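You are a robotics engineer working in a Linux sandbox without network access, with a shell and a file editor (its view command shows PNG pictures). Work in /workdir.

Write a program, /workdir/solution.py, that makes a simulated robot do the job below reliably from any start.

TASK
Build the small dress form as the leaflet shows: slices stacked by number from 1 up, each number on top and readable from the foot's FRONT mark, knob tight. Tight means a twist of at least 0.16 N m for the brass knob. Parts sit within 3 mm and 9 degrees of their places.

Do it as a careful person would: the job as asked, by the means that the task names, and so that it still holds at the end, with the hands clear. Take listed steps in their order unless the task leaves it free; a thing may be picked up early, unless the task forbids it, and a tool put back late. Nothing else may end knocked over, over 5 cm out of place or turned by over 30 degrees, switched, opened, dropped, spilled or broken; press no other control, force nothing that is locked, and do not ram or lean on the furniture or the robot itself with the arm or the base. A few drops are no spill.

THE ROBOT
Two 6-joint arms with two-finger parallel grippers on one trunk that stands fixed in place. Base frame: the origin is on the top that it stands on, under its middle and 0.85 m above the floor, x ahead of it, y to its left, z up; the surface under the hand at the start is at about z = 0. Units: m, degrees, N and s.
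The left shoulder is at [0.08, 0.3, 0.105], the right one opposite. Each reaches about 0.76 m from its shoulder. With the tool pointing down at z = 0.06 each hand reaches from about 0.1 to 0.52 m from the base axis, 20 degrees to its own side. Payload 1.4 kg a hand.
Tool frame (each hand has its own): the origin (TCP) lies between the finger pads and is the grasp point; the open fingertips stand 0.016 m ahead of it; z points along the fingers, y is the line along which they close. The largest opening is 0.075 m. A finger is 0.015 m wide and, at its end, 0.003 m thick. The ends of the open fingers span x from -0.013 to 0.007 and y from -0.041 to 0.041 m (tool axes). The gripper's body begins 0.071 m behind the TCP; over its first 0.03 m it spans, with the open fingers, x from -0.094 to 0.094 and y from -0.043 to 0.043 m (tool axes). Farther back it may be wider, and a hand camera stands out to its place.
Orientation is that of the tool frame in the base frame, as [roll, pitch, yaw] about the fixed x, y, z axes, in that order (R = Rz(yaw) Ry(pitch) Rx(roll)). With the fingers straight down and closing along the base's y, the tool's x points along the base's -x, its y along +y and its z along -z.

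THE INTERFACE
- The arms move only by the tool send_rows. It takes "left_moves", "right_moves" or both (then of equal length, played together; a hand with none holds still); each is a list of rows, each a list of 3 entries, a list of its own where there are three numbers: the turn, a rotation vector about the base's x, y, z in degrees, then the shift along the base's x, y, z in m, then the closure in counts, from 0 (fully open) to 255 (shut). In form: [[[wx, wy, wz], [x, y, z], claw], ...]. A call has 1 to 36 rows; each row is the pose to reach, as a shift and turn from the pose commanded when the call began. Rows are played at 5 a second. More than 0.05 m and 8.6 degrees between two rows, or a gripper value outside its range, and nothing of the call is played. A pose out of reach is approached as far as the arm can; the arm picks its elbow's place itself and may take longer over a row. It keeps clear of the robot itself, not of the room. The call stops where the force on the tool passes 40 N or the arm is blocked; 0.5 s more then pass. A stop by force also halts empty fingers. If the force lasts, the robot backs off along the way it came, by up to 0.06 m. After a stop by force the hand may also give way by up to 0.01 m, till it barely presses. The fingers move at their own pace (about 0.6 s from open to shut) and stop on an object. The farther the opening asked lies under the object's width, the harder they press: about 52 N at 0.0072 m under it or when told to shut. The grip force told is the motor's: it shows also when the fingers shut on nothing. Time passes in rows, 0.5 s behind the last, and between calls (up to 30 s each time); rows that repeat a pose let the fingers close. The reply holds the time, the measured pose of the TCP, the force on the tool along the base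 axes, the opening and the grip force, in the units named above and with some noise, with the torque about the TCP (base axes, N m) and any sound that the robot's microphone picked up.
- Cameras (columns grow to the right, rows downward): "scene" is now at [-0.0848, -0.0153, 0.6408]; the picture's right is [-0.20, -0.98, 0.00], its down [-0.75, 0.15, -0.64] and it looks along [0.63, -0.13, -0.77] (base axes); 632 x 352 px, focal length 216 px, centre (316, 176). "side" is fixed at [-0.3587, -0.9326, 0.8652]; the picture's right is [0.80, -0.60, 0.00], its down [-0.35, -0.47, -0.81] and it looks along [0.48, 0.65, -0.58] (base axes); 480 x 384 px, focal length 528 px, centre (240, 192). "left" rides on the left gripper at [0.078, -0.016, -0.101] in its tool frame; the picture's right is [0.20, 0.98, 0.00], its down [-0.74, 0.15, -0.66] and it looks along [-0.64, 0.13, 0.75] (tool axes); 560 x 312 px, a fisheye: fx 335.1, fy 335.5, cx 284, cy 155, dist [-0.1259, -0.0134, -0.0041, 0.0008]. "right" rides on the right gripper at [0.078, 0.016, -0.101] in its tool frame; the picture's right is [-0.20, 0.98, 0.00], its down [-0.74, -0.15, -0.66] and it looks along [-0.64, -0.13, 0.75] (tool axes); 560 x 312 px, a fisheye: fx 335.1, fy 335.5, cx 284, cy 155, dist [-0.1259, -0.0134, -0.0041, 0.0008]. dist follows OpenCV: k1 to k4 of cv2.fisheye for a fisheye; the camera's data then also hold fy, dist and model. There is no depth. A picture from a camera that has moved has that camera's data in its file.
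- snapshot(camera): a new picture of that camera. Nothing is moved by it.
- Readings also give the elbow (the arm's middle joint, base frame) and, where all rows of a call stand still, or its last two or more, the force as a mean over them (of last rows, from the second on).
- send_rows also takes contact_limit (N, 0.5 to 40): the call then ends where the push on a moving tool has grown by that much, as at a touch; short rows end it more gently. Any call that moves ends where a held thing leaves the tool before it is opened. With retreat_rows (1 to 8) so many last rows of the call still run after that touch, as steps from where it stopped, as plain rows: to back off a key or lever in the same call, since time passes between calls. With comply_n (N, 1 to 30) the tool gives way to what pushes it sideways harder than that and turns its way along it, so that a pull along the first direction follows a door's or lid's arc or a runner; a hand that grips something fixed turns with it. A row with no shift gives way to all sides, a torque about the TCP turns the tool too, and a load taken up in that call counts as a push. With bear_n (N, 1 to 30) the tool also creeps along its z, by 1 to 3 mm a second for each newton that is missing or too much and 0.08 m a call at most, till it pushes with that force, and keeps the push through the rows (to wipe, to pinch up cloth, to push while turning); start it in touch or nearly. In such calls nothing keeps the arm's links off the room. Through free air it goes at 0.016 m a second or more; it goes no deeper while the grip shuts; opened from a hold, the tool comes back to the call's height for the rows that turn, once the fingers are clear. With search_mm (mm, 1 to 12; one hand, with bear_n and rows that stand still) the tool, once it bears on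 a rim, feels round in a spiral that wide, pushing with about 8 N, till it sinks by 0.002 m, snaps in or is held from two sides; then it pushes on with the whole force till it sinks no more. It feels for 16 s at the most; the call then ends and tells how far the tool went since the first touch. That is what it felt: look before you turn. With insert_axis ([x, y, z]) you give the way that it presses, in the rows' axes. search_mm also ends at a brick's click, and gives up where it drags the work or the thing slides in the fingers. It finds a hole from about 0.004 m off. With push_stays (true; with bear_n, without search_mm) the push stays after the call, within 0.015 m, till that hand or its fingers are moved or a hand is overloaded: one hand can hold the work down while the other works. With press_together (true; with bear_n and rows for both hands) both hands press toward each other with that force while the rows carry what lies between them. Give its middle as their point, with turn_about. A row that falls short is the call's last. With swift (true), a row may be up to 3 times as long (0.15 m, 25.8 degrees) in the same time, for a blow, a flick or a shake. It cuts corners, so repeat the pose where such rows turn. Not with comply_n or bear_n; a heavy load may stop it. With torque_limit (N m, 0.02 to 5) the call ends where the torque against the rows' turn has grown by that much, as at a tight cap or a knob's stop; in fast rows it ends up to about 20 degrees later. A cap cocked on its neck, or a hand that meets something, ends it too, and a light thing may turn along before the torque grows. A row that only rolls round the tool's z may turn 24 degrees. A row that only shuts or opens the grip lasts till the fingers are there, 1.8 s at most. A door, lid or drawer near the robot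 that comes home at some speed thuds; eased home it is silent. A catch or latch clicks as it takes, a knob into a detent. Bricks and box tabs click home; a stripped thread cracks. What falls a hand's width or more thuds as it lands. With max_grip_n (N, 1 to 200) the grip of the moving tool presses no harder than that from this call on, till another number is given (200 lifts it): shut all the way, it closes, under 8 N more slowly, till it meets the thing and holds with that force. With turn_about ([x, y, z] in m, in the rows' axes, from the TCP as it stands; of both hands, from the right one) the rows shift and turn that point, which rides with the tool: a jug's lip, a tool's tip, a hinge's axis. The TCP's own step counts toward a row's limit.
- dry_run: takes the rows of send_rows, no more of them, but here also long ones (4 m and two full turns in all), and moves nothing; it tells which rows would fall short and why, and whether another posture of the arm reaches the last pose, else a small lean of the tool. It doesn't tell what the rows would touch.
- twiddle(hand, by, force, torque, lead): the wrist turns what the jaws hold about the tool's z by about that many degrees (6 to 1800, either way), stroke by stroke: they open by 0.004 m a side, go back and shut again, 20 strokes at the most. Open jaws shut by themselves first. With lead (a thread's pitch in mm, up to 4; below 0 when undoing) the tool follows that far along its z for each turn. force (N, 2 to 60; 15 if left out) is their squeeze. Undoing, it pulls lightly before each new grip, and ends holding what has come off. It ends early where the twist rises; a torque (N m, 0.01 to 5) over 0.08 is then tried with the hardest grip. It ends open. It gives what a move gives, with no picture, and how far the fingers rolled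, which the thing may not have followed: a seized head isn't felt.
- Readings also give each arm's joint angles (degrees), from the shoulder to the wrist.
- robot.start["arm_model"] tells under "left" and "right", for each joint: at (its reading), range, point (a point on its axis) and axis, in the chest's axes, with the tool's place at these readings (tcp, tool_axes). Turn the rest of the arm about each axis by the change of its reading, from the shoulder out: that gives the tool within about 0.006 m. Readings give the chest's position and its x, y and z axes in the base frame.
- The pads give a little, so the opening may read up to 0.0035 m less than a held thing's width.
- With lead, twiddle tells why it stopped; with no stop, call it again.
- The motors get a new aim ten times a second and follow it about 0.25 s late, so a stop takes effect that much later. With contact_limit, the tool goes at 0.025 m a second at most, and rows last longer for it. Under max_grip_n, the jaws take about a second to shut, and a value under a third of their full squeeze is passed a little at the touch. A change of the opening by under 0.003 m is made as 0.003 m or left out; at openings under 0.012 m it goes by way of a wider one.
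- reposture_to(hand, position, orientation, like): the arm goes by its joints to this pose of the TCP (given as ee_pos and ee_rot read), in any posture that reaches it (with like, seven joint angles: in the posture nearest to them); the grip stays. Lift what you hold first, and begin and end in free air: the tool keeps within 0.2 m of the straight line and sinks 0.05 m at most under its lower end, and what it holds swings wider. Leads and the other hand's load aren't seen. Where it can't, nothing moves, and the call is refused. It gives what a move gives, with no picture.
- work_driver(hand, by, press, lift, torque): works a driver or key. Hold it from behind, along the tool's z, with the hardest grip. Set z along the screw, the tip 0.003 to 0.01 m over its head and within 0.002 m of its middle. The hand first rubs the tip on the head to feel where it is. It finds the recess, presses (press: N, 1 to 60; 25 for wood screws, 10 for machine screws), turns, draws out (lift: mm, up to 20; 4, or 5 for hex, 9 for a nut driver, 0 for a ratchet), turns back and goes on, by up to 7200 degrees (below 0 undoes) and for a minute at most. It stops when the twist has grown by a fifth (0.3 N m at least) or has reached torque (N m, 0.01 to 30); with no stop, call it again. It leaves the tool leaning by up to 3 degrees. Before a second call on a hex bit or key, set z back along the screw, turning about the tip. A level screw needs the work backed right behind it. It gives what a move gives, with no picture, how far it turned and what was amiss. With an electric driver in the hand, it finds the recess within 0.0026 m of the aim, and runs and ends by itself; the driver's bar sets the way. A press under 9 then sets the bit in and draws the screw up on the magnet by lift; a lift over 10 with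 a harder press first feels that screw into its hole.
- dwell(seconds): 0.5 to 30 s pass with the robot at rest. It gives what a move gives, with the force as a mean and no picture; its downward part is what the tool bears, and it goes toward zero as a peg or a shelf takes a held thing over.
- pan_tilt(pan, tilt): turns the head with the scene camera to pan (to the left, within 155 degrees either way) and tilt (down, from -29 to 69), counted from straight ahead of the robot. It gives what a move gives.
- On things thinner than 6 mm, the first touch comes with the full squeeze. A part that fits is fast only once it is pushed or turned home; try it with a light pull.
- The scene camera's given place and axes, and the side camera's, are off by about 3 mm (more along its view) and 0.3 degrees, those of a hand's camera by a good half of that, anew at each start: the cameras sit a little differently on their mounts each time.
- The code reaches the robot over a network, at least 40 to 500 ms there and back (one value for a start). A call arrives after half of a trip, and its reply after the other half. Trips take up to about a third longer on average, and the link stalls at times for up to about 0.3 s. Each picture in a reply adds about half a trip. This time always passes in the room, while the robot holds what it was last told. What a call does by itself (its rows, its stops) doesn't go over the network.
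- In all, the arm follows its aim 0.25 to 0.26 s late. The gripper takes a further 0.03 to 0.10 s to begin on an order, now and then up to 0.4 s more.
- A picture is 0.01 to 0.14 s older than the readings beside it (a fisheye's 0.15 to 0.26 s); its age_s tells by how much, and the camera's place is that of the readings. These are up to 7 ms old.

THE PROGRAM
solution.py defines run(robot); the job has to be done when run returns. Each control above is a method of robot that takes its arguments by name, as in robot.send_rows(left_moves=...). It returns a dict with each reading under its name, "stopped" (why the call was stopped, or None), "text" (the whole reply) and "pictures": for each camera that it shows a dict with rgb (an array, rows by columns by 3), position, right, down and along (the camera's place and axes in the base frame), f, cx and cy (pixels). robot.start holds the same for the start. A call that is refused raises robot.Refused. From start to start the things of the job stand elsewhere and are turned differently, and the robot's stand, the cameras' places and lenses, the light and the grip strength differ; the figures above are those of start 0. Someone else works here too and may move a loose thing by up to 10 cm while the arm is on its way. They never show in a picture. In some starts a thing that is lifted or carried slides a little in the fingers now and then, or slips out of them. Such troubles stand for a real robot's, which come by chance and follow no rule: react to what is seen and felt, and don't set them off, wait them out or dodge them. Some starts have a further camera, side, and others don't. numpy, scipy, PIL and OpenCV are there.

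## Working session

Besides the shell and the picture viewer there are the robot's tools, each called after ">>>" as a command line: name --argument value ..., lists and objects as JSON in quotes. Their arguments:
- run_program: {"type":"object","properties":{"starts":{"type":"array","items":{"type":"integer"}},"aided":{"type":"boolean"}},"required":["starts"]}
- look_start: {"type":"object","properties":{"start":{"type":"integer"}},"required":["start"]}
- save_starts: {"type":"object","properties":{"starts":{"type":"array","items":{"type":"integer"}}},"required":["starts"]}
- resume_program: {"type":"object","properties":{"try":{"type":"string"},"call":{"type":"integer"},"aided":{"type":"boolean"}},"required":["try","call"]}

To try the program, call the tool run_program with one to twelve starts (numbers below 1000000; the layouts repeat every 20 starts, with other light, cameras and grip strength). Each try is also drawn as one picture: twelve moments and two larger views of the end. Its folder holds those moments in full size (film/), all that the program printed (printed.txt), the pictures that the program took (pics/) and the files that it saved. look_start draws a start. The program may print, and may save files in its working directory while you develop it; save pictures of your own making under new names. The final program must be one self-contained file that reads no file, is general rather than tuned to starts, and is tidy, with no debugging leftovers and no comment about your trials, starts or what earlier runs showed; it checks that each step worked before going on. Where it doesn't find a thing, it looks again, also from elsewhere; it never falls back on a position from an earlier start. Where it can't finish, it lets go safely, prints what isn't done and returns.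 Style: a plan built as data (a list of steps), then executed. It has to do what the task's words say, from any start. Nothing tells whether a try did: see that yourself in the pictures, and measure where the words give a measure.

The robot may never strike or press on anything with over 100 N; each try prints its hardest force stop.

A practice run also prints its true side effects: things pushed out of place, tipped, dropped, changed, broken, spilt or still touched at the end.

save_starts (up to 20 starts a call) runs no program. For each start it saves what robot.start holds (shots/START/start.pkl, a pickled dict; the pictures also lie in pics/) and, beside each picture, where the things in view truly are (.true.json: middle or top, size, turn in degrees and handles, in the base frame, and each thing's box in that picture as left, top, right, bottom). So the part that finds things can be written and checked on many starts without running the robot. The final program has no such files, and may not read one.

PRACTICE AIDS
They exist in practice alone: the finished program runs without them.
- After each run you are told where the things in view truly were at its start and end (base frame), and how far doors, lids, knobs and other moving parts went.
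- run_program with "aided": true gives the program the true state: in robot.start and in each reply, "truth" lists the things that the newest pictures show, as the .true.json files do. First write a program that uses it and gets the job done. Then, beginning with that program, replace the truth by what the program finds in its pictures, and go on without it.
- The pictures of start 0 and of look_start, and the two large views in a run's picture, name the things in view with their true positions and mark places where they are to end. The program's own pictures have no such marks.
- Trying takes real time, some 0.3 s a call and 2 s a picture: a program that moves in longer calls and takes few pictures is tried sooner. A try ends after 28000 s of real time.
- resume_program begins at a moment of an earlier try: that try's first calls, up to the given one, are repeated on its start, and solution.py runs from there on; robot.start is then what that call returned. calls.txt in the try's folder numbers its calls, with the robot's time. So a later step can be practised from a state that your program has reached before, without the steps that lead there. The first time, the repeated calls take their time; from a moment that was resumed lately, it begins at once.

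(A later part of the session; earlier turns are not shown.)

```bash
cd /workdir; cat src/10_geometry.py src/20_arm.py
```

```text
import copy

import cv2
import numpy as np
from scipy import sparse
from scipy.sparse.csgraph import connected_components
from scipy.spatial.transform import Rotation

UP = np.array([0.0, 0.0, 1.0])


# ---------------------------------------------------------------- geometry

def skew(v):
    """Cross-product matrices of one or many vectors."""
    k = np.zeros(np.shape(v)[:-1] + (3, 3))
    k[..., 0, 1], k[..., 0, 2], k[..., 1, 2] = -v[..., 2], v[..., 1], -v[..., 0]
    return k - np.swapaxes(k, -1, -2)


def turn(vector):
    """Rotation matrices of one or many rotation vectors in radians."""
    return Rotation.from_rotvec(vector).as_matrix()


def rotvec(matrix):
    return Rotation.from_matrix(matrix).as_rotvec()


def yawed(degrees):
    return turn(np.radians(degrees)[..., None] * UP)


def yaw_of(matrix):
    return np.degrees(np.arctan2(matrix[..., 1, 0], matrix[..., 0, 0]))


def wrap(degrees, period=360.0):
    return (degrees + period / 2) % period - period / 2


def tool(heading, lean):
    """Tool axes for fingers that lean from straight down toward a heading and close level."""
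    return yawed(heading) @ turn(np.radians(lean)[..., None] * [0, -1, 0]) @ np.diag([-1.0, 1.0, -1.0])


def heading_of(R):
    """The heading of tool axes."""
    return yaw_of(R) + 180


def lean_of(up):
    """The lean at which a direction, given in tool axes, points up."""
    return np.degrees(np.arctan2(-up[0], -up[2]))


def ahead(heading):
    return yawed(heading)[..., 0]


def combinations(*values):
    """One flat array for each list of values, together running through all their combinations."""
    return [a.ravel().astype(float) for a in np.meshgrid(*values, indexing="ij")]


def unit(v):
    return v / np.linalg.norm(v, axis=-1, keepdims=True)


class View:
    """A picture with its lens and the camera's place (p) and axes (columns of R)."""

    def __init__(self, picture):
        self.rgb = picture["rgb"]
        self.p = np.array(picture["position"], float)
        axes = np.array([picture["right"], picture["down"], picture["along"]]).T
        self.R = Rotation.from_matrix(axes).as_matrix()
        self.f = np.array([picture["f"], picture.get("fy", picture["f"])])
        self.centre = np.array([picture["cx"], picture["cy"]])
        self.dist = np.array(picture["dist"]) if picture.get("model") == "fisheye" else None
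        self.free = np.ones(self.rgb.shape[:2], np.uint8)

    def sample(self, pixels):
        """Colours at a two-dimensional array of pixel places."""
        return cv2.remap(self.rgb, pixels.astype(np.float32), None, cv2.INTER_LINEAR).astype(np.float32)

    def hide(self, corners):
        """Mask what lies behind a convex body."""
        outline = cv2.convexHull(self.project(np.linspace(corners[:, None], corners[None], 5).reshape(-1, 3)).astype(np.int32))
        cv2.fillConvexPoly(self.free, outline, 0)
        cv2.polylines(self.free, [outline], True, 0, 9)

    def sees(self, points):
        """Which points lie in the picture and are not masked."""
        column, row = np.moveaxis(np.round(self.project(points)).astype(int), -1, 0)
        height, width = self.free.shape
        inside = (column > 3) & (column < width - 4) & (row > 3) & (row < height - 4)
        return inside & (self.free[row * inside, column * inside] > 0)

    def quality(self, points):
        """From 0 to 1, how steeply and closely points are seen."""
        way = self.p - points
        return self.sees(points) * unit(way)[..., 2] ** 3 * np.minimum(1, 0.2 / np.linalg.norm(way, axis=-1))

    def bend(self, angle):
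        if self.dist is None:
            return np.tan(np.minimum(angle, 1.5))
        return angle * np.polyval(np.r_[self.dist[::-1], 1.0], angle * angle)

    def project(self, points):
        local = (points - self.p) @ self.R
        side = np.maximum(np.hypot(local[..., 0], local[..., 1]), 1e-12)
        angle = np.minimum(np.arctan2(side, local[..., 2]), 1.35)
        return local[..., :2] * (self.bend(angle) / side)[..., None] * self.f + self.centre

    def rays(self, pixels):
        """Unit rays through pixels, in the camera's own axes."""
        flat = (pixels - self.centre) / self.f
        radius = np.maximum(np.hypot(flat[..., 0], flat[..., 1]), 1e-12)
        angles = np.linspace(0, 1.35, 2000)
        angle = np.interp(radius, self.bend(angles), angles)
        return np.concatenate([flat * (np.sin(angle) / radius)[..., None], np.cos(angle)[..., None]], -1)


# ---------------------------------------------------------------- the arms

JOINTS = [0, 1, 3, 4, 5, 6]
FRICTION = np.array([0.48, 1.05, 1.05, 1.15, 1.0, 0.85])      # degrees that a joint trails its aim
PLAY = np.array([0.17, 0.057, 0.017, 0.02, 0.11, 0.074])      # degrees that a link trails its motor
SAG = np.array([0.0, 0.05, 0.08, 0.15, 0.45, 0.0])            # degrees per N m of weight
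DROOP = np.array([0.0, 0.16, 0.27, 0.0, 0.0, 0.0])            # degrees that a motor rests off its aim
STIFFNESS = np.radians([80.0, 80.0, 80.0, 10.0, 10.0, 10.0])  # N m per degree
ROCKING = np.array([1, -1, 1, -1, 1, 1]) * FRICTION
OPEN = 0.075
LINK = 0.048

# What calibration finds: joint offsets (degrees), the camera's shift (mm) and turn (degrees) on its
# mount, and the arm's shift (mm) and tilt (degrees) on the trunk; usual values and their spread.
ERROR_MEAN = np.r_[np.zeros(15), 0.1, -1.1]
ERROR_SPREAD = np.array([0.4] + [2.0] * 5 + [1.5] * 3 + [0.2] * 3 + [20.0] * 3 + [0.2] * 2)

# Balls (x, y, z, radius) that cover the hand, in tool axes; a finger's y counts from its pad.
FINGER = np.array([[1, 2, 10, 6], [-5, 2, 9, 6], [-1, 4, -3, 8], [-14, 4, -3, 8], [-4, 7, -19, 11], [-25, 7, -20, 11],
                   [-7, 11, -38, 14], [-38, 10, -40, 14], [-10, 14, -58, 17], [-42, 14, -58, 17], [-75, 14, -60, 16]]) * 1e-3
PALM = np.array([[-15, -22, -82, 23], [-15, 22, -82, 23], [-72, -22, -84, 23], [-72, 22, -84, 23],
                 [-82, -31, -83, 13], [-82, 31, -83, 13],
                 [-44, 0, -110, 34], [-44, 0, -145, 34], [-44, 0, -180, 34],
                 [15, 8, -120, 14], [50, 13, -117, 14], [88, 18, -112, 18]]) * 1e-3

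# Corners of what the hand hides from its own camera.
FINGER_HULL = np.array([[6, 0, 16], [6, 3, 16], [-7, 0, 16], [-7, 3, 16], [7, 0, -60], [7, 29, -52], [7, 29, -62],
                        [-55, 0, -43], [-60, 24, -48], [-80, 0, -60], [-90, 24, -60]]) * 1e-3
PALM_HULL = np.array([[x, y, z] for x in (8, -90) for y in (-50, 50) for z in (-66, -95)]) * 1e-3


class Trouble(Exception):
    """A step did not work."""


class Chain:
    """Kinematics of six joints, given by their axes at the angles zero."""

    def __init__(self, zero, points, axes, tcp, tool_axes):
        self.zero, self.points, self.axes, self.tcp, self.tool_axes = zero, points, axes, tcp, tool_axes

    def corrected(self, errors):
        tilt = turn(np.radians([errors[15], errors[16], 0]))
        shift = self.points[0] - tilt @ self.points[0] + errors[12:15] * 1e-3
        return Chain(self.zero - errors[:6], self.points @ tilt.T + shift, self.axes @ tilt.T,
                     tilt @ self.tcp + shift, tilt @ self.tool_axes)

    def frames(self, q):
        """Tool pose, joint axes and points on them, for one set of joint angles or many."""
        angles, k = np.radians(q - self.zero)[..., None, None], skew(self.axes)
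        steps = np.eye(3) + np.sin(angles) * k + (1 - np.cos(angles)) * (k @ k)
        R, t, axes, points = np.eye(3), np.zeros(np.shape(q)[:-1] + (3,)), [], []
        for i, (axis, point) in enumerate(zip(self.axes, self.points)):
            points.append(R @ point + t)
            R = R @ steps[..., i, :, :]
            axes.append(R @ axis)
            t = points[-1] - R @ point
        return R @ self.tcp + t, R @ self.tool_axes, np.stack(axes, -2), np.stack(points, -2)

    def forward(self, q):
        return self.frames(q)[:2]

    def azimuth(self, p):
        return np.degrees(np.arctan2(p[..., 1] - self.points[0, 1], p[..., 0] - self.points[0, 0]))

    def solve(self, p, R, q=None):
        """Joint angles of one or many tool poses; not a number where there are none."""
        if q is None:
            q = np.zeros(p.shape[:-1] + (6,)) + [0, 5, 90, 55, 90, 0]
            q[..., 0] = self.azimuth(p - 0.17 * R[..., 2]) * np.sign(self.axes[0, 2])
            q[..., 5] = yaw_of(R @ self.forward(q)[1].swapaxes(-1, -2)) * np.sign(self.axes[5, 2])
        for _ in range(16):
            at, turned, axes, points = self.frames(q)
            error = np.concatenate([p - at, 0.2 * rotvec(R @ turned.swapaxes(-1, -2))], -1)
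            solved = np.abs(error).max(-1, keepdims=True) < 2e-6
            if solved.all():
                break
            rates = np.concatenate([np.cross(axes, at[..., None, :] - points), 0.2 * axes], -1)
            step = np.linalg.solve(rates @ rates.swapaxes(-1, -2) + 1e-6 * np.eye(6), rates @ error[..., None])[..., 0]
            q = q + np.degrees(step / np.maximum(1, np.abs(step).max(-1, keepdims=True) / 0.45))
        return np.where(solved, q, np.nan)


class Arm:
    """One arm: its calibration, and moves given as true poses of the tool."""

    trim = np.zeros(6)      # degrees added to the joints' aims, by which they fell short nearby

    def __init__(self, bot, name):
        self.bot, self.name = bot, name
        model, chest = bot.reading["arm_model"][name], np.array(bot.reading["chest position"])
        self.model = Chain(np.array(model["at"])[JOINTS], np.array(model["point"])[JOINTS] + chest,
                           unit(np.array(model["axis"])[JOINTS]), np.array(model["tcp"]) + chest,
                           Rotation.from_matrix(np.array(model["tool_axes"]).T).as_matrix())
        self.limits = np.array(model["range"])[JOINTS]
        self.range = self.limits[:, 0] + [5, 5, 5, 5, 25, 5], self.limits[:, 1] - [5, 5, 5, 5, 25, 5]
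        self.side = np.sign(self.model.points[0, 1])
        p, R = self.read_pose()
        camera = View(bot.reading["pictures"][name])
        self.mount = R.T @ (camera.p - p), R.T @ camera.R
        self.claw, self.load = 0, 0.0
        self.held = self.origin = self.way_out = None
        self.rest()
        self.anchor = self.aim, p
        self.correct(ERROR_MEAN)
        self.eye = self.placed(camera, self.aim, OPEN)

    def rest(self):
        """Take the place where the arm stands as the one commanded."""
        self.command = self.motors()
        self.aim = self.joints()

    def correct(self, errors):
        self.errors, self.true = errors, self.model.corrected(errors)

    def room(self, q):
        """Degrees left to the nearest joint limit."""
        return np.nan_to_num(np.minimum(q - self.limits[:, 0], self.limits[:, 1] - q), nan=-90).min(-1)

    def hand_balls(self, width):
        """Balls that cover the hand and what it holds, in tool axes."""
        finger = FINGER + [0, width / 2, 0, 0]
        hand = np.vstack([finger, finger * [1, -1, 1, 1], PALM * [1, -self.side, 1, 1]])
        return hand if self.held is None else np.vstack([hand, self.held.balls()])

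    def balls(self, qs, width):
        """Middles and radii of balls that cover the hand, what it holds and the arm, at many joint angles."""
        (p, R, axes, points), hand = self.true.frames(qs), self.hand_balls(width)
        links = np.concatenate([[points[:, 4] + 0.025 * self.side * axes[:, 4]], np.linspace(points[:, 2], points[:, 3], 6),
                                [0.8 * points[:, 2] + 0.2 * points[:, 1]]]).swapaxes(0, 1)
        return (np.concatenate([p[:, None] + hand[:, :3] @ R.swapaxes(1, 2), links], 1),
                np.r_[hand[:, 3], np.full(links.shape[1], LINK)])

    def weight(self, q):
        """Torque of the arm's own weight about each joint."""
        p, R, axes, points = self.model.frames(q)
        masses = [(1, 1.3, (points[1] + points[2]) / 2), (2, 0.9, (points[2] + points[3]) / 2),
                  (3, 0.45, points[4]), (5, 0.9, p - R @ [0.044, 0, 0.1])]
        return sum((np.arange(6) <= joint) * (axes * np.cross(centre - points, -9.81 * mass * UP)).sum(1)
                   for joint, mass, centre in masses)

    def effort(self, q, force, at=(0, 0, 0)):
        """Degrees to add to the joints' aims so that a point of the tool exerts a force."""
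        p, R, axes, points = self.true.frames(q)
        return np.cross(axes, p + R @ at - points) @ force / STIFFNESS

    def read_pose(self):
        reading = self.bot.reading
        return (np.array(reading[self.name + "_ee_pos"]),
                Rotation.from_euler("xyz", reading[self.name + "_ee_rot"], degrees=True).as_matrix())

    def motors(self):
        rough = np.array(self.bot.reading[self.name + "_joint angles"])[JOINTS]
        fine = self.model.solve(*self.read_pose(), rough)
        return fine if np.abs(fine - rough).max() < 0.6 else rough

    def joints(self):
        """Joint angles behind the gears."""
        q = self.motors()
        return q + SAG * self.weight(q) - PLAY * np.clip((self.command - q) / FRICTION, -1, 1)

    def pose(self):
        return self.true.forward(self.joints())

    def hold(self, thing):
        """Take a thing, placed in the base frame, as riding with the tool from now on."""
        p, R = self.pose()
        self.held = thing.moved(-R.T @ p, R.T)
        return self.held

    def holding(self, p, R):
        """The tool's pose that gives the held thing a pose."""
        axes = R @ self.held.R.T
        return p - axes @ self.held.p, axes

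    def carried(self):
        """The held thing, placed in the base frame."""
        return self.held.moved(*self.pose())

    def width(self):
        return self.bot.reading[self.name + "_gripper_width"]

    def camera(self, q, errors):
        p, R = self.model.corrected(errors).forward(q)
        return p + R @ (self.mount[0] + errors[6:9] * 1e-3), R @ turn(np.radians(errors[9:12])) @ self.mount[1]

    def rows(self, a, b):
        """Motor angles from a to b in steps that one row can make."""
        (p0, R0), (p1, R1) = self.model.forward(a), self.model.forward(b)
        if np.linalg.norm(p1 - p0) < 0.048 and np.degrees(np.linalg.norm(rotvec(R1 @ R0.T))) < 8.4:
            return [b]
        return self.rows(a, (a + b) / 2) + self.rows((a + b) / 2, b)

    def send(self, commands, **options):
        """Play motor angles as rows; False if the robot stopped short."""
        commands = np.clip(commands, self.limits[:, 0] + 0.3, self.limits[:, 1] - 0.3)
        rows = [q for a, b in zip([self.command, *commands], commands) for q in self.rows(a, b)]
        for batch in np.array_split(rows, (len(rows) + 35) // 36):
            p0, R0 = self.model.forward(self.command)
            moves = [[np.degrees(rotvec(R @ R0.T)).tolist(), (p - p0).tolist(), self.claw]
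                     for p, R in map(self.model.forward, batch)]
            reply = self.bot.call("send_rows", **{self.name + "_moves": moves}, **options)
            self.command = batch[-1]
            if reply["stopped"] or any("out of reach" in key for key in reply):
                for arm in self.bot.arms:
                    arm.rest()
                return False
        return True

    def play(self, aims, extras, **options):
        """Run through joint aims, each with an extra in degrees, bearing the load in the hand."""
        commands = [q - DROOP - SAG * self.weight(q) + self.effort(q, self.load * UP) + self.trim + extra
                    for q, extra in zip(aims, extras)]
        if not self.send(commands, **options):
            raise Trouble("the %s arm was stopped" % self.name)
        self.aim = aims[-1]

    def line(self, p, R, step, start=None):
        """Joint aims along a straight line of the tool, step metres a row."""
        q = self.aim if start is None else start
        p0, R0 = self.true.forward(q)
        spin = rotvec(R @ R0.T)
        count = int(max(np.linalg.norm(p - p0) / step, np.linalg.norm(spin) * 0.22 / step)) + 1
        aims = []
        for share in np.arange(1, count + 1) / count:
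            q = self.true.solve(p0 + (p - p0) * share, turn(spin * share) @ R0, q)
            if self.room(q) < 0:
                raise Trouble("the %s hand cannot reach" % self.name)
            aims.append(q)
        return aims

    def follow(self, aims, settle=False, **options):
        """Run through aims, leading each joint by its friction; settle rocks the friction out at the end."""
        lead, extras, last = np.zeros(6), [], self.aim
        for q in aims:
            lead = np.clip(lead + (q - last) * 6, -FRICTION, FRICTION)
            extras.append(lead)
            last = q
        settling = rocking([*np.linspace(1.3, 0.55, 18), 0]) if settle else []
        extras += [0.85 * lead, 0.7 * lead] + settling
        self.play(list(aims) + [last] * (len(extras) - len(aims)), extras, **options)
        for _ in range(2):
            if settle and 0.0014 < self.gap() < 0.008:
                note("   trim", (self.pose()[0] - self.true.forward(last)[0]) * 1e3)
                self.trim = self.trim + 0.8 * (last - self.joints())
                self.play([last] * len(settling), settling)

    def gap(self):
        """How far the tool is from where it should be."""
        return np.linalg.norm(self.pose()[0] - self.true.forward(self.aim)[0])

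    def move(self, p, R, step=0.03, settle=False):
        self.follow(self.line(p, R, step), settle)

    def bear(self, aims, force=(0, 0, 0), at=(0, 0, 0), linger=3):
        """Run through aims, rocking the joints, while a point of the tool exerts a force."""
        aims = list(aims) + [aims[-1]] * (linger + 1)
        extras = rocking([1.0] * (len(aims) - 1) + [0])
        self.play(aims, [self.effort(q, force, at) + extra for q, extra in zip(aims, extras)])

    def lower(self, pose, levels, lag):
        """Lower the hand through levels until it lags so far behind; gives the level that it got to."""
        for level in levels:
            p, R = pose(level)
            self.bear(self.line(p, R, max(np.linalg.norm(p - self.pose()[0]) / 8, 0.001)))
            behind = (self.pose()[0] - p)[2]
            note("   lower %.1f behind %.1f" % (level * 1e3, behind * 1e3), (self.pose()[0] - p)[:2] * 1e3)
            if behind > lag:
                break
        return level + behind

    def grip(self, width, rows=3, **options):
        """Open or shut the fingers where the hand is."""
        self.claw = int(round(255 * (1 - min(width, OPEN) / OPEN)))
        self.send([self.command] * rows, **options)
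        return self.width()

    def look(self):
        view = View(self.bot.call("snapshot", camera=self.name)["pictures"][self.name])
        return self.placed(view, self.joints(), self.width())

    def placed(self, view, q, width):
        """A view of this hand's camera with its calibrated place and the fingers masked."""
        view.joints, (view.p, view.R) = q, self.camera(q, self.errors)
        p, R = self.true.forward(q)
        finger = FINGER_HULL + [0, width / 2, 0]
        for corners in (finger, finger * [1, -1, 1], PALM_HULL):
            view.hide(p + corners @ R.T)
        return view

    def mask(self, view):
        """Mask the nearer finger in a view of another camera."""
        p, R = self.pose()
        view.hide(p + (FINGER_HULL + [0, self.width() / 2, 0]) * [1, np.sign((view.p - p) @ R[:, 1]), 1] @ R.T)


def rocking(sizes):
    """Extras that rock every joint to and fro by so many times its friction."""
    return [(-1) ** (i // 2) * size * ROCKING for i, size in enumerate(sizes)]


class Bot:
    """The robot with its latest readings."""

    def __init__(self, robot):
        self.robot, self.reading = robot, robot.start
        self.arms = self.left, self.right = Arm(self, "left"), Arm(self, "right")

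    def call(self, control, **arguments):
        reply = getattr(self.robot, control)(**arguments)
        if "left_ee_pos" in reply:
            self.reading = reply
        return reply
```

```bash
cd /workdir; cat src/50_planning.py src/60_handling.py
```

```text
# ---------------------------------------------------------------- free paths

EFFORT = np.array([1.0, 1.0, 1.0, 0.6, 0.6, 0.4])       # how much a degree of each joint counts on a path
BODY = [[0.0, 0.0, 0.05, 0.7], [0.06, 0.3, 0.075, 0.18], [0.06, -0.3, 0.075, 0.18]]     # neck and shoulders, as posts
BENCH = np.array([[-0.15, -0.56], [0.54, 0.51]])        # corners of the work area; things may stand around it
HEADROOM = 0.42                                         # above this, the arms may leave the work area
FLOOR = 0.035                                           # paths stay above whatever lies on the bench
CORNERS = [[0.43, y, 0.12, 0.3] for y in (-0.48, 0.48)]  # left alone until they have been looked at

# Boxes (lower and upper corner) around the fixtures at the work area's right edge: a bin, and a
# press with its bed, anvil and ram.
FIXTURES = np.array([[[-0.2, -0.7, -1], [0.17, -0.465, 0.1]], [[0.3, -0.7, -1], [0.6, -0.47, 0.023]],
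                     [[0.325, -0.7, -1], [0.435, -0.477, 0.043]], [[0.35, -0.7, -1], [0.6, -0.508, 0.2]]])


class Space:
    """What the arms keep clear of: the bench, the things on it, the surroundings and each other."""

    def __init__(self, bot):
        self.bot, self.things, self.unknown = bot, {}, CORNERS
        self.chance = np.random.default_rng(0)

    def other(self, arm):
        return self.bot.right if arm is self.bot.left else self.bot.left

    def gaps(self, points, but=()):
        """From each point to the nearest thing or to the surroundings."""
        posts = np.vstack(BODY + self.unknown + [thing.posts() for name, thing in self.things.items() if name not in but])
        aside = np.linalg.norm(points[..., None, :2] - posts[:, :2], axis=-1) - posts[:, 2]
        above = points[..., None, 2] - posts[:, 3]
        to_posts = np.where((aside > 0) & (above > 0), np.hypot(aside, above), np.maximum(aside, above)).min(-1)
        inside = np.minimum(points[..., :2] - BENCH[0], BENCH[1] - points[..., :2]).min(-1)
        outside = np.maximum(FIXTURES[:, 0] - points[..., None, :], points[..., None, :] - FIXTURES[:, 1])
        to_fixtures = (np.linalg.norm(np.maximum(outside, 0), axis=-1) + np.minimum(outside.max(-1), 0)).min(-1)
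        return np.min([to_posts, to_fixtures, np.maximum(inside, points[..., 2] - HEADROOM)], 0)

    def clearance(self, arm, qs, width=None, but=(), floor=FLOOR):
        """The least gap at each set of joint angles."""
        centres, radii = arm.balls(np.atleast_2d(qs), arm.width() if width is None else width)
        other = self.other(arm)
        theirs, their_radii = other.balls(other.aim[None], other.width())
        to_other = (np.linalg.norm(centres[:, :, None] - theirs[0], axis=3) - their_radii).min(2) - 0.02
        return (np.min([self.gaps(centres, but), to_other, centres[..., 2] - floor], 0) - radii).min(1)

    def room_at(self, arm, p, R, **how):
        """Joint angles and clearances of many tool poses; minus one for those out of reach."""
        qs, gaps = arm.true.solve(p, R), np.full(len(p), -1.0)
        reached = arm.room(qs) > 4
        if reached.any():
            gaps[reached] = self.clearance(arm, qs[reached], **how)
        return qs, gaps

    def route(self, arm, goal, margin):
        """A free path to joint angles: the lowest plain one, else from two random trees that grow toward each other."""
        ends = np.array([arm.aim, goal])
        at_ends = self.clearance(arm, ends) - 0.003

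        def toward(a, b):
            """The free part of a straight path, and whether that is all of it."""
            qs = np.linspace(a, b, int(np.abs((b - a) * EFFORT).max() / 2) + 2)
            away = np.linalg.norm((qs[:, None] - ends) * EFFORT, axis=2)
            free = self.clearance(arm, qs) > np.minimum(margin, (at_ends + 0.0006 * away).min(1))
            return qs[:None if free.all() else max(free.argmin(), 1)], free.all()

        def grow(tree, target):
            path = min(tree, key=lambda path: np.linalg.norm((path[-1] - target) * EFFORT))
            qs, arrived = toward(path[-1], target)
            tree.append(np.vstack([path, qs[1:]]))
            return arrived

        p, R = arm.true.forward(ends)
        for rise in (0, 0.03, 0.06, 0.1):
            stops = np.vstack([ends[0], arm.true.solve(p + rise * UP, R, ends), goal]) if rise else ends
            if arm.room(stops).min() > 0:
                legs = [toward(a, b) for a, b in zip(stops, stops[1:])]
                if all(arrived for _, arrived in legs):
                    return np.vstack([qs for qs, _ in legs])
        trees, target = [[ends[:1]], [ends[1:]]], goal
        for attempt in range(300):
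            first, second = trees[attempt % 2], trees[1 - attempt % 2]
            grow(first, target)
            if grow(second, first[-1][-1]):
                break
            target = ends[0] + self.chance.uniform(-0.2, 1.2) * (goal - ends[0])
            target = np.clip(target + self.chance.normal(size=6) * self.chance.uniform(5, 35), *arm.range)
        else:
            return None
        path = np.vstack([trees[0][-1], trees[1][-1][::-1]])
        for _ in range(40):
            a, b = np.sort(self.chance.integers(len(path), size=2))
            qs, arrived = toward(path[a], path[b])
            path = np.vstack([path[:a], qs, path[b + 1:]]) if arrived else path
        return path

    def travel(self, arm, goal, settle=False):
        if arm.room(goal) < 1:
            raise Trouble("the %s hand cannot reach" % arm.name)
        arm.trim = np.zeros(6)
        for margin in (0.025, 0.014):
            path = self.route(arm, goal, margin)
            if path is not None:
                return arm.follow([*path[2:-1:2], goal], settle)
        note("stuck", arm.aim, goal, self.clearance(arm, np.array([arm.aim, goal])))
        raise Trouble("no free path for the %s arm" % arm.name)

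    def reach(self, arm, p, R, settle=False):
        self.travel(arm, arm.true.solve(p, R), settle)

    def park(self, arm):
        p, R = np.array([0.27, 0.3 * arm.side, 0.17]), tool(0.0, 10.0)
        if np.linalg.norm(arm.pose()[0] - p) > 0.03:
            self.reach(arm, p, R)

    def peer(self, arm, point, heading, leans):
        """A close view of a point, from as near to a heading as the hand has room."""
        swing, lean, far = combinations([0, 10, -10, 20, -20, 30, -30, 45, -45, 90, -90, 180], leans, [0.075, 0.1, 0.13])
        R = tool(heading + swing, lean)
        qs, gaps = self.room_at(arm, point + 0.02 * R[..., 0] - far[:, None] * R[..., 2], R)
        self.travel(arm, qs[np.argmax(np.minimum(gaps, 0.015))])
        return arm.look()

    def vantages(self, arm, points, count):
        """Postures from which the camera sees the points steeply, closely and from all sides."""
        eye, need, chosen = copy.copy(arm.eye), np.ones(len(points)), []
        for sector in np.linspace(-1, 1, count) * min(100, 18 * count):
            targets = points[self.chance.choice(len(points), 300, p=need / need.sum())]
            swing, lean, roll, far = self.chance.uniform([-35, -30, -0.3, 0.16], [35, 20, 0.3, 0.28], (300, 4)).T
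            R = tool(arm.true.azimuth(targets) + sector + swing, lean) @ turn(roll[:, None] * [1, 0, 0])
            p = targets - R @ arm.mount[0] - far[:, None] * (R @ unit(np.array([-0.4, 0, 1])))
            qs, gaps = self.room_at(arm, p, R)
            options = []
            for q in qs[gaps > 0.03][:40]:
                eye.p, eye.R = arm.camera(q, arm.errors)
                options.append((eye.quality(points), q))
            if options:
                quality, q = max(options, key=lambda option: option[0] @ need)
                need = need * (1 - 0.7 * quality)
                chosen.append(q)
        return chosen


# ---------------------------------------------------------------- looking for things and moving them

SIDES = {"left": ([0.13, -0.08], [0.47, 0.49]), "right": ([0.13, -0.49], [0.47, 0.06])}
PATCHES = np.array([[x, y] for x in (0.2, 0.38) for y in (-0.38, -0.13, 0.13, 0.38)])
LEANING_VIEWS = [(0.03, 30, (0, 45, 90)), (0.05, 55, (90, 45, 0)), (0.17, 55, (0, 45, 90)), (0.29, 55, (90, 45, 10))]
RISE = 0.05             # how far above its place a thing is carried to and from
SPARE_PLACES = np.array([[x, y, MAT] for x in (0.24, 0.31, 0.38) for y in (-0.36, -0.29, -0.22, 0.22, 0.29, 0.36)])


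def grasp_of(thing, heading, lean, depth):
    """Tool poses in a thing's own axes, with the fingertips so deep under its top."""
    angle = np.radians(lean)
    tips = 0.016 * np.cos(angle) + 0.007 * np.abs(np.sin(angle))
    behind = 0.008 * np.sin(angle)
    return [0, thing.bulge, 0] + (tips - depth)[..., None] * UP - behind[..., None] * ahead(heading), tool(heading, lean)


def rising(R):
    """The way up that keeps between the fingers' planes."""
    return unit(UP - R[..., 1] * R[..., 2:, 1])


class Bench(Space):
    """Knows where the things are, and moves the loose ones about."""

    def __init__(self, bot):
        super().__init__(bot)
        self.fixed, self.lost = {"foot", "block"}, {}
        self.blocked = []       # tool poses at which the fingers did not get around a thing

    def arm_for(self, p):
        return self.bot.left if p[1] > 0 else self.bot.right

    def look_over(self, arm, low, high, count):
        self.park(self.other(arm))
        arm.grip(OPEN)
        views = []
        for q in self.vantages(arm, level_grid(low, high, 0.03, 0.02).reshape(-1, 3), count):
            self.travel(arm, q)
            views.append(arm.look())
        return views

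    def remember(self, views, low, high, dropped=None):
        """Note what views show between two corners."""
        found, held = recognise(views, low, high, dropped), [arm.held.name for arm in self.bot.arms if arm.held is not None]
        spine = None if "spine" in [*self.things, *held] else find_spine(views, low, high)
        if spine is not None:
            self.things.update(spine=spine, block=BLOCK.at(spine.p * [1, 1, 0] + BLOCK.size[2] * UP, yawed(yaw_of(spine.R))))
            self.unknown = []
        for name, thing in found.items():
            taken = any(np.linalg.norm((thing.p - other.p) * [1, 1, 2]) < 0.015 for other in self.things.values() if other.name != name)
            if not taken and name not in held and (name not in self.things or name not in self.fixed and thing.support > 0.7):
                self.things[name] = thing
        note("found", {name: round(float(thing.support), 2) for name, thing in found.items()})

    def survey(self, side):
        """Calibrate an arm on its side of the bench, with the foot's underside as the common zero, and see what is there."""
        arm, (low, high) = getattr(self.bot, side), SIDES[side]
        views = self.look_over(arm, low, high, 16)
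        leaning = [self.peer(arm, np.array([0.3, 0.0, z]), -arm.side * heading, [lean])
                   for z, lean, headings in LEANING_VIEWS for heading in headings]
        calibrate(arm, views + leaning)
        views += leaning[:3]
        foot = recognise(views, [0.15, -0.15], [0.42, 0.12]).get("foot")
        if foot is None:
            raise Trouble("the foot was not found")
        shift = self.things.get("foot", foot).p * [1, 1, 0] - foot.bottom()
        arm.correct(arm.errors + np.r_[np.zeros(12), shift * 1e3, 0, 0])
        for view in views:
            view.p = view.p + shift
        self.things.setdefault("foot", foot.moved(shift, np.eye(3)))
        self.remember(views, low, high)
        note("survey", side, arm.errors, "shift", shift * 1e3, "foot", foot.p * 1e3, yaw_of(foot.R), foot.support)

    def search(self, name):
        """Look for a thing around its last place, then patch by patch."""
        if name in self.things:
            self.lost[name] = self.things.pop(name).p
        last = self.lost.get(name, PATCHES[4])[:2]
        for middle in [last, *sorted(PATCHES, key=lambda patch: np.linalg.norm(patch - last))]:
            low, high = np.maximum(middle - 0.13, [0.06, -0.54]), np.minimum(middle + 0.13, [0.55, 0.53])
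            self.remember(self.look_over(self.arm_for(middle), low, high, 6), low, high, ROLLERS.get(name))
            if name in self.things:
                return
        raise Trouble("the %s was not found" % name)

    def relook(self, arm, name, heading):
        """Look at a loose thing from just above it; if it has gone, find it again and give False."""
        thing = self.things[name]
        self.park(self.other(arm))
        arm.grip(OPEN)
        views = [self.peer(arm, thing.p, heading, [0, 20, -15])]
        spread = [0.01, 0.01, 0.002, 0, 0, 0.2] if thing.tilt() < 4 else [0.004, 0.004, 0.002, 0.05, 0.05, 0.1]
        seen = max((fit(thing, views, spread, reaches) for reaches in ((12, 8, 5, 3, 2, 2), (5, 3, 2, 2))),
                   key=lambda guess: guess.support)
        note("relook", name, "%.2f" % seen.support, seen.p * 1e3, "%.1f" % yaw_of(seen.R), "by", (seen.p - thing.p) * 1e3, thing=seen)
        if seen.support < 0.56:
            self.search(name)
            return False
        upright = readable(seen, views)
        seen.face_down = upright.face_down = bool(seen.mark) and lettering(upright, views) < BLANK
        self.things[name] = seen if seen.face_down else upright
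        return self.things[name].R[:, 0] @ thing.R[:, 0] > 0

    def take(self, arm, thing, grasp):
        """Pick a thing up with the tool at a pose given in the thing's axes."""
        p, R = thing.p + thing.R @ grasp[0], thing.R @ grasp[1]
        arm.grip(thing.gape())
        self.reach(arm, p + RISE * rising(R), R)
        arm.way_out = p + RISE * rising(R), R
        arm.move(p, R, step=0.008, settle=True)
        note("at", thing.name, (arm.pose()[0] - p) * 1e3)
        if arm.gap() > 0.004:
            self.blocked.append((p, R))
            raise Trouble("the fingers did not get around the %s" % thing.name)
        self.grip(arm, thing)
        self.back_off(arm)

    def grip(self, arm, thing):
        """Shut the fingers on a thing, which they centre and square up."""
        if abs(arm.grip(0, rows=4) + 0.001 - thing.size[1]) > 0.004:
            raise Trouble("the fingers missed the %s" % thing.name)
        held = arm.hold(thing)
        note("grip", thing.name, arm.width(), held.p * 1e3)
        square = turn(np.cross(held.R[:, 2], unit(held.R[:, 2] * [1, 0, 1])))
        arm.held = held.moved(held.middle() * [1, 0, 1] - square @ held.middle(), square)
        arm.origin, arm.load = self.things.pop(thing.name), thing.weight

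    def back_off(self, arm):
        way_out, arm.way_out = arm.way_out, None
        arm.move(*way_out, step=0.012)

    def gauge(self, arm):
        """See how far a thing has slid up or down in the fingers."""
        thing = arm.carried()
        seen = locate(thing, arm.look(), [0.0003, 0.0003, 0.002, 0.003, 0.003, 0.003], [0], range(-9, 5))
        note("gauge", seen.name, "%.2f" % seen.support, (seen.p - thing.p) * 1e3, thing=seen)
        if seen.support > 0.62:
            arm.hold(thing.moved((seen.p - thing.p) * UP, np.eye(3)))

    def release(self, arm):
        """Open the fingers and give what they held, placed on the bench."""
        thing = arm.carried()
        arm.held, arm.load = None, 0.0
        arm.follow([arm.joints()])
        arm.grip(thing.gape())
        return thing

    def put(self, arm, goal):
        """Set what a hand holds down so that it lies like goal."""
        self.reach(arm, *arm.holding(goal.p + RISE * UP, goal.R))
        arm.way_out = arm.holding(goal.p + RISE * UP, goal.R)
        arm.move(*arm.holding(goal.p + 0.005 * UP, goal.R), step=0.01, settle=True)
        levels = np.arange(-0.004, -goal.bottom()[2] - 0.009, -0.004)
        level = arm.lower(lambda level: arm.holding(goal.p + level * UP, goal.R), levels, 0.003)
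        thing = self.release(arm)
        note("put", goal.name, (thing.p - goal.p) * 1e3)
        self.things[goal.name] = goal.at(np.r_[thing.p[:2], goal.p[2] + level * (level < -0.005)], goal.R)
        self.back_off(arm)

    def shed(self, arm, lean):
        """Let go of what a hand holds at a lean, as low as it can over a free place."""
        hand = arm.hand_balls(OPEN)
        height = MAT + 0.004 - np.min(hand[:, :3] @ tool(0.0, lean)[2] - hand[:, 3])
        x, y, heading = combinations(np.arange(0.18, 0.42, 0.03), np.arange(-0.2, 0.37, 0.03) * arm.side, np.arange(0, 360, 15))
        p, R = np.c_[x, y, 0 * x + height], tool(heading, lean + 0 * x)
        landing = p * [1, 1, 0] + (0.025 * ahead(heading) if lean < 0 else 0)
        room = np.minimum(self.gaps(landing + MAT * UP) - arm.held.size[0] / 2, 0.04)
        options = np.flatnonzero(room > min(room.max() - 0.01, 0.015))
        gaps = np.min([self.room_at(arm, p[options] + rise * UP, R[options], width=OPEN, floor=-1)[1] for rise in (0, RISE)], 0)
        best = options[np.argmax(np.minimum(gaps, 0.03) + 0.3 * room[options])]
        note("shed", p[best], heading[best], room[best], gaps.max())
        self.reach(arm, p[best] + RISE * UP, R[best])
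        arm.way_out = arm.pose()
        arm.move(p[best], R[best], step=0.01)
        self.lost[self.release(arm).name] = landing[best]
        self.back_off(arm)

    def room_over(self, arm, thing, p, R, floor):
        """The least gaps around a hand that comes down to tool poses for a thing, and above a floor."""
        return np.min([self.room_at(arm, p + rise * rising(R), R, floor=z, width=thing.gape(), but=[thing.name])[1]
                       for rise, z in [(0, -1), (RISE / 2, -1), (RISE, -1), (0, floor - 0.008)]], 0)

    def grasps(self, arm, thing):
        """The roomiest grasps of a thing, best first: their merits, and their tool poses in its axes before and
        after the fingers shut. These differ where level fingers right a tall thing that leans."""
        leaning = thing.tilt() > 8
        headings, leans, depths, righting = combinations(*thing.ways_to_grasp(), range(1 + (leaning and thing.tall() and not thing.fallen())))
        depths = np.where(righting, depths.max(), depths)
        at, axes = grasp_of(thing, headings, leans, depths)
        roll = turn(-(righting * (ahead(headings + 90) @ thing.R[2]))[:, None] * ahead(headings))
        middle = -thing.size[2] / 2 * UP
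        picks, turns = middle + np.einsum("nij,nj->ni", roll, at - middle), roll @ axes
        p, R = thing.p + picks @ thing.R.T, thing.R @ turns
        merits = np.minimum(self.room_over(arm, thing, p, R, 0.002 if leaning else thing.bottom()[2]), 0.008)
        merits -= (2e-4 if thing.fallen() else 4e-5) * (np.abs(leans) - np.abs(leans).min())
        merits -= 0.001 * righting + 0.3 * (depths.max() - depths) + 0.002 * np.abs(R[:, 2, 1])
        for where, turned in self.blocked:
            merits -= 0.006 * (np.linalg.norm(p - where, axis=1) + 0.03 * np.linalg.norm(R - turned, axis=(1, 2)) < 0.01)
        best = np.argsort(-merits)[:24]
        return merits[best], (picks[best], turns[best]), (at[best], axes[best])

    def transfer(self, arm, thing, p, yaw):
        """The roomiest way for an arm to set a thing upright at p, turned as near to yaw as may be: its merit,
        the grasp and the thing as it would then lie."""
        merits, (picks, turns), (at, axes) = self.grasps(arm, thing)
        options = []
        for miss in np.arange(0, 360, 15.0):
            R, off = yawed(yaw + miss), abs(wrap(miss, thing.period()))
            putting = self.room_over(arm, thing, p + at @ R.T, R @ axes, p[2] - thing.size[2])
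            total = merits + np.minimum(putting - 0.005, 0) - 0.006 * (off > 0) - 4e-5 * off
            options.append((total.max(), (picks[np.argmax(total)], turns[np.argmax(total)]), thing.at(p, R)))
        return max(options, key=lambda option: option[0])

    def stand_up(self, name):
        """Take a fallen part from above, tilt it toward upright and let it drop onto its end."""
        thing = self.things[name]
        arm = self.arm_for(thing.p)
        self.park(self.other(arm))
        merits, (picks, turns), _ = self.grasps(arm, thing)
        note("stand up", name, merits[0], lean_of(turns[0][2]))
        if merits[0] < -0.03:
            raise Trouble("no way to take hold of the %s" % name)
        if self.relook(arm, name, heading_of(thing.R @ turns[0])):
            self.take(arm, self.things[name], (picks[0], turns[0]))
            self.shed(arm, np.sign(lean_of(turns[0][2])) * 58.0)

    def pulls_out(self, arm, name, place):
        """If a ring is hemmed in, take it by its wall and set it down at a place; gives whether it was."""
        thing = self.things[name]
        self.park(self.other(arm))
        plain = self.grasps(arm, thing)[0][0]
        if plain > 0.0025 or not thing.walls():
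            return False
        options = [self.transfer(arm, wall, place, yaw_of(wall.R)) for wall in thing.walls()]
        side = np.argmax([merit for merit, _, _ in options])
        merit, grasp, goal = options[side]
        if merit < plain + 0.003:
            return False
        note("pull out", name, "plain %.1f" % (plain * 1e3), [float(round(o[0] * 1e3, 1)) for o in options], wrap(heading_of(thing.walls()[side].R @ grasp[1])))
        if self.relook(arm, name, heading_of(thing.walls()[side].R @ grasp[1])):
            self.take(arm, self.things[name].walls()[side], grasp)
            self.put(arm, goal)
            self.search(name)
        return True

    def carry(self, name, p, yaw):
        """Move a thing to p with whichever arm suits, turning it toward yaw; from an awkward place, to a better one first."""
        thing, near = self.things[name], self.arm_for(self.things[name].p)
        spare = sorted(SPARE_PLACES[self.gaps(SPARE_PLACES, [name]) > thing.size[0] / 2 + 0.01] + thing.size[2] * UP,
                       key=lambda place: np.linalg.norm(place - thing.p))
        if spare and self.pulls_out(near, name, spare[0]):
            return
        options = []
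        for arm, place, cost in [(near, p, 0), (self.other(near), p, 0), *[(near, place, 0.008) for place in spare[:4]]]:
            self.park(self.other(arm))
            merit, grasp, goal = self.transfer(arm, thing, place, yaw)
            options.append((merit - cost, arm, grasp, goal))
            if merit > -0.012:
                break
        merit, arm, grasp, goal = max(options, key=lambda option: option[0])
        if merit < -0.03:
            raise Trouble("no way to take hold of the %s" % name)
        heading = heading_of(thing.R @ grasp[1])
        note("carry", name, arm.name, "merit %.1f" % (merit * 1e3), "heading %.0f" % wrap(heading), "lean %.0f" % -np.degrees(np.arcsin((self.things[name].R @ grasp[1])[2, 0])), "roll %.0f" % np.degrees(np.arcsin((self.things[name].R @ grasp[1])[2, 1])), "to yaw %.0f" % yaw_of(goal.R))
        if self.relook(arm, name, heading):
            self.take(arm, self.things[name], grasp)
            self.put(arm, goal)
```

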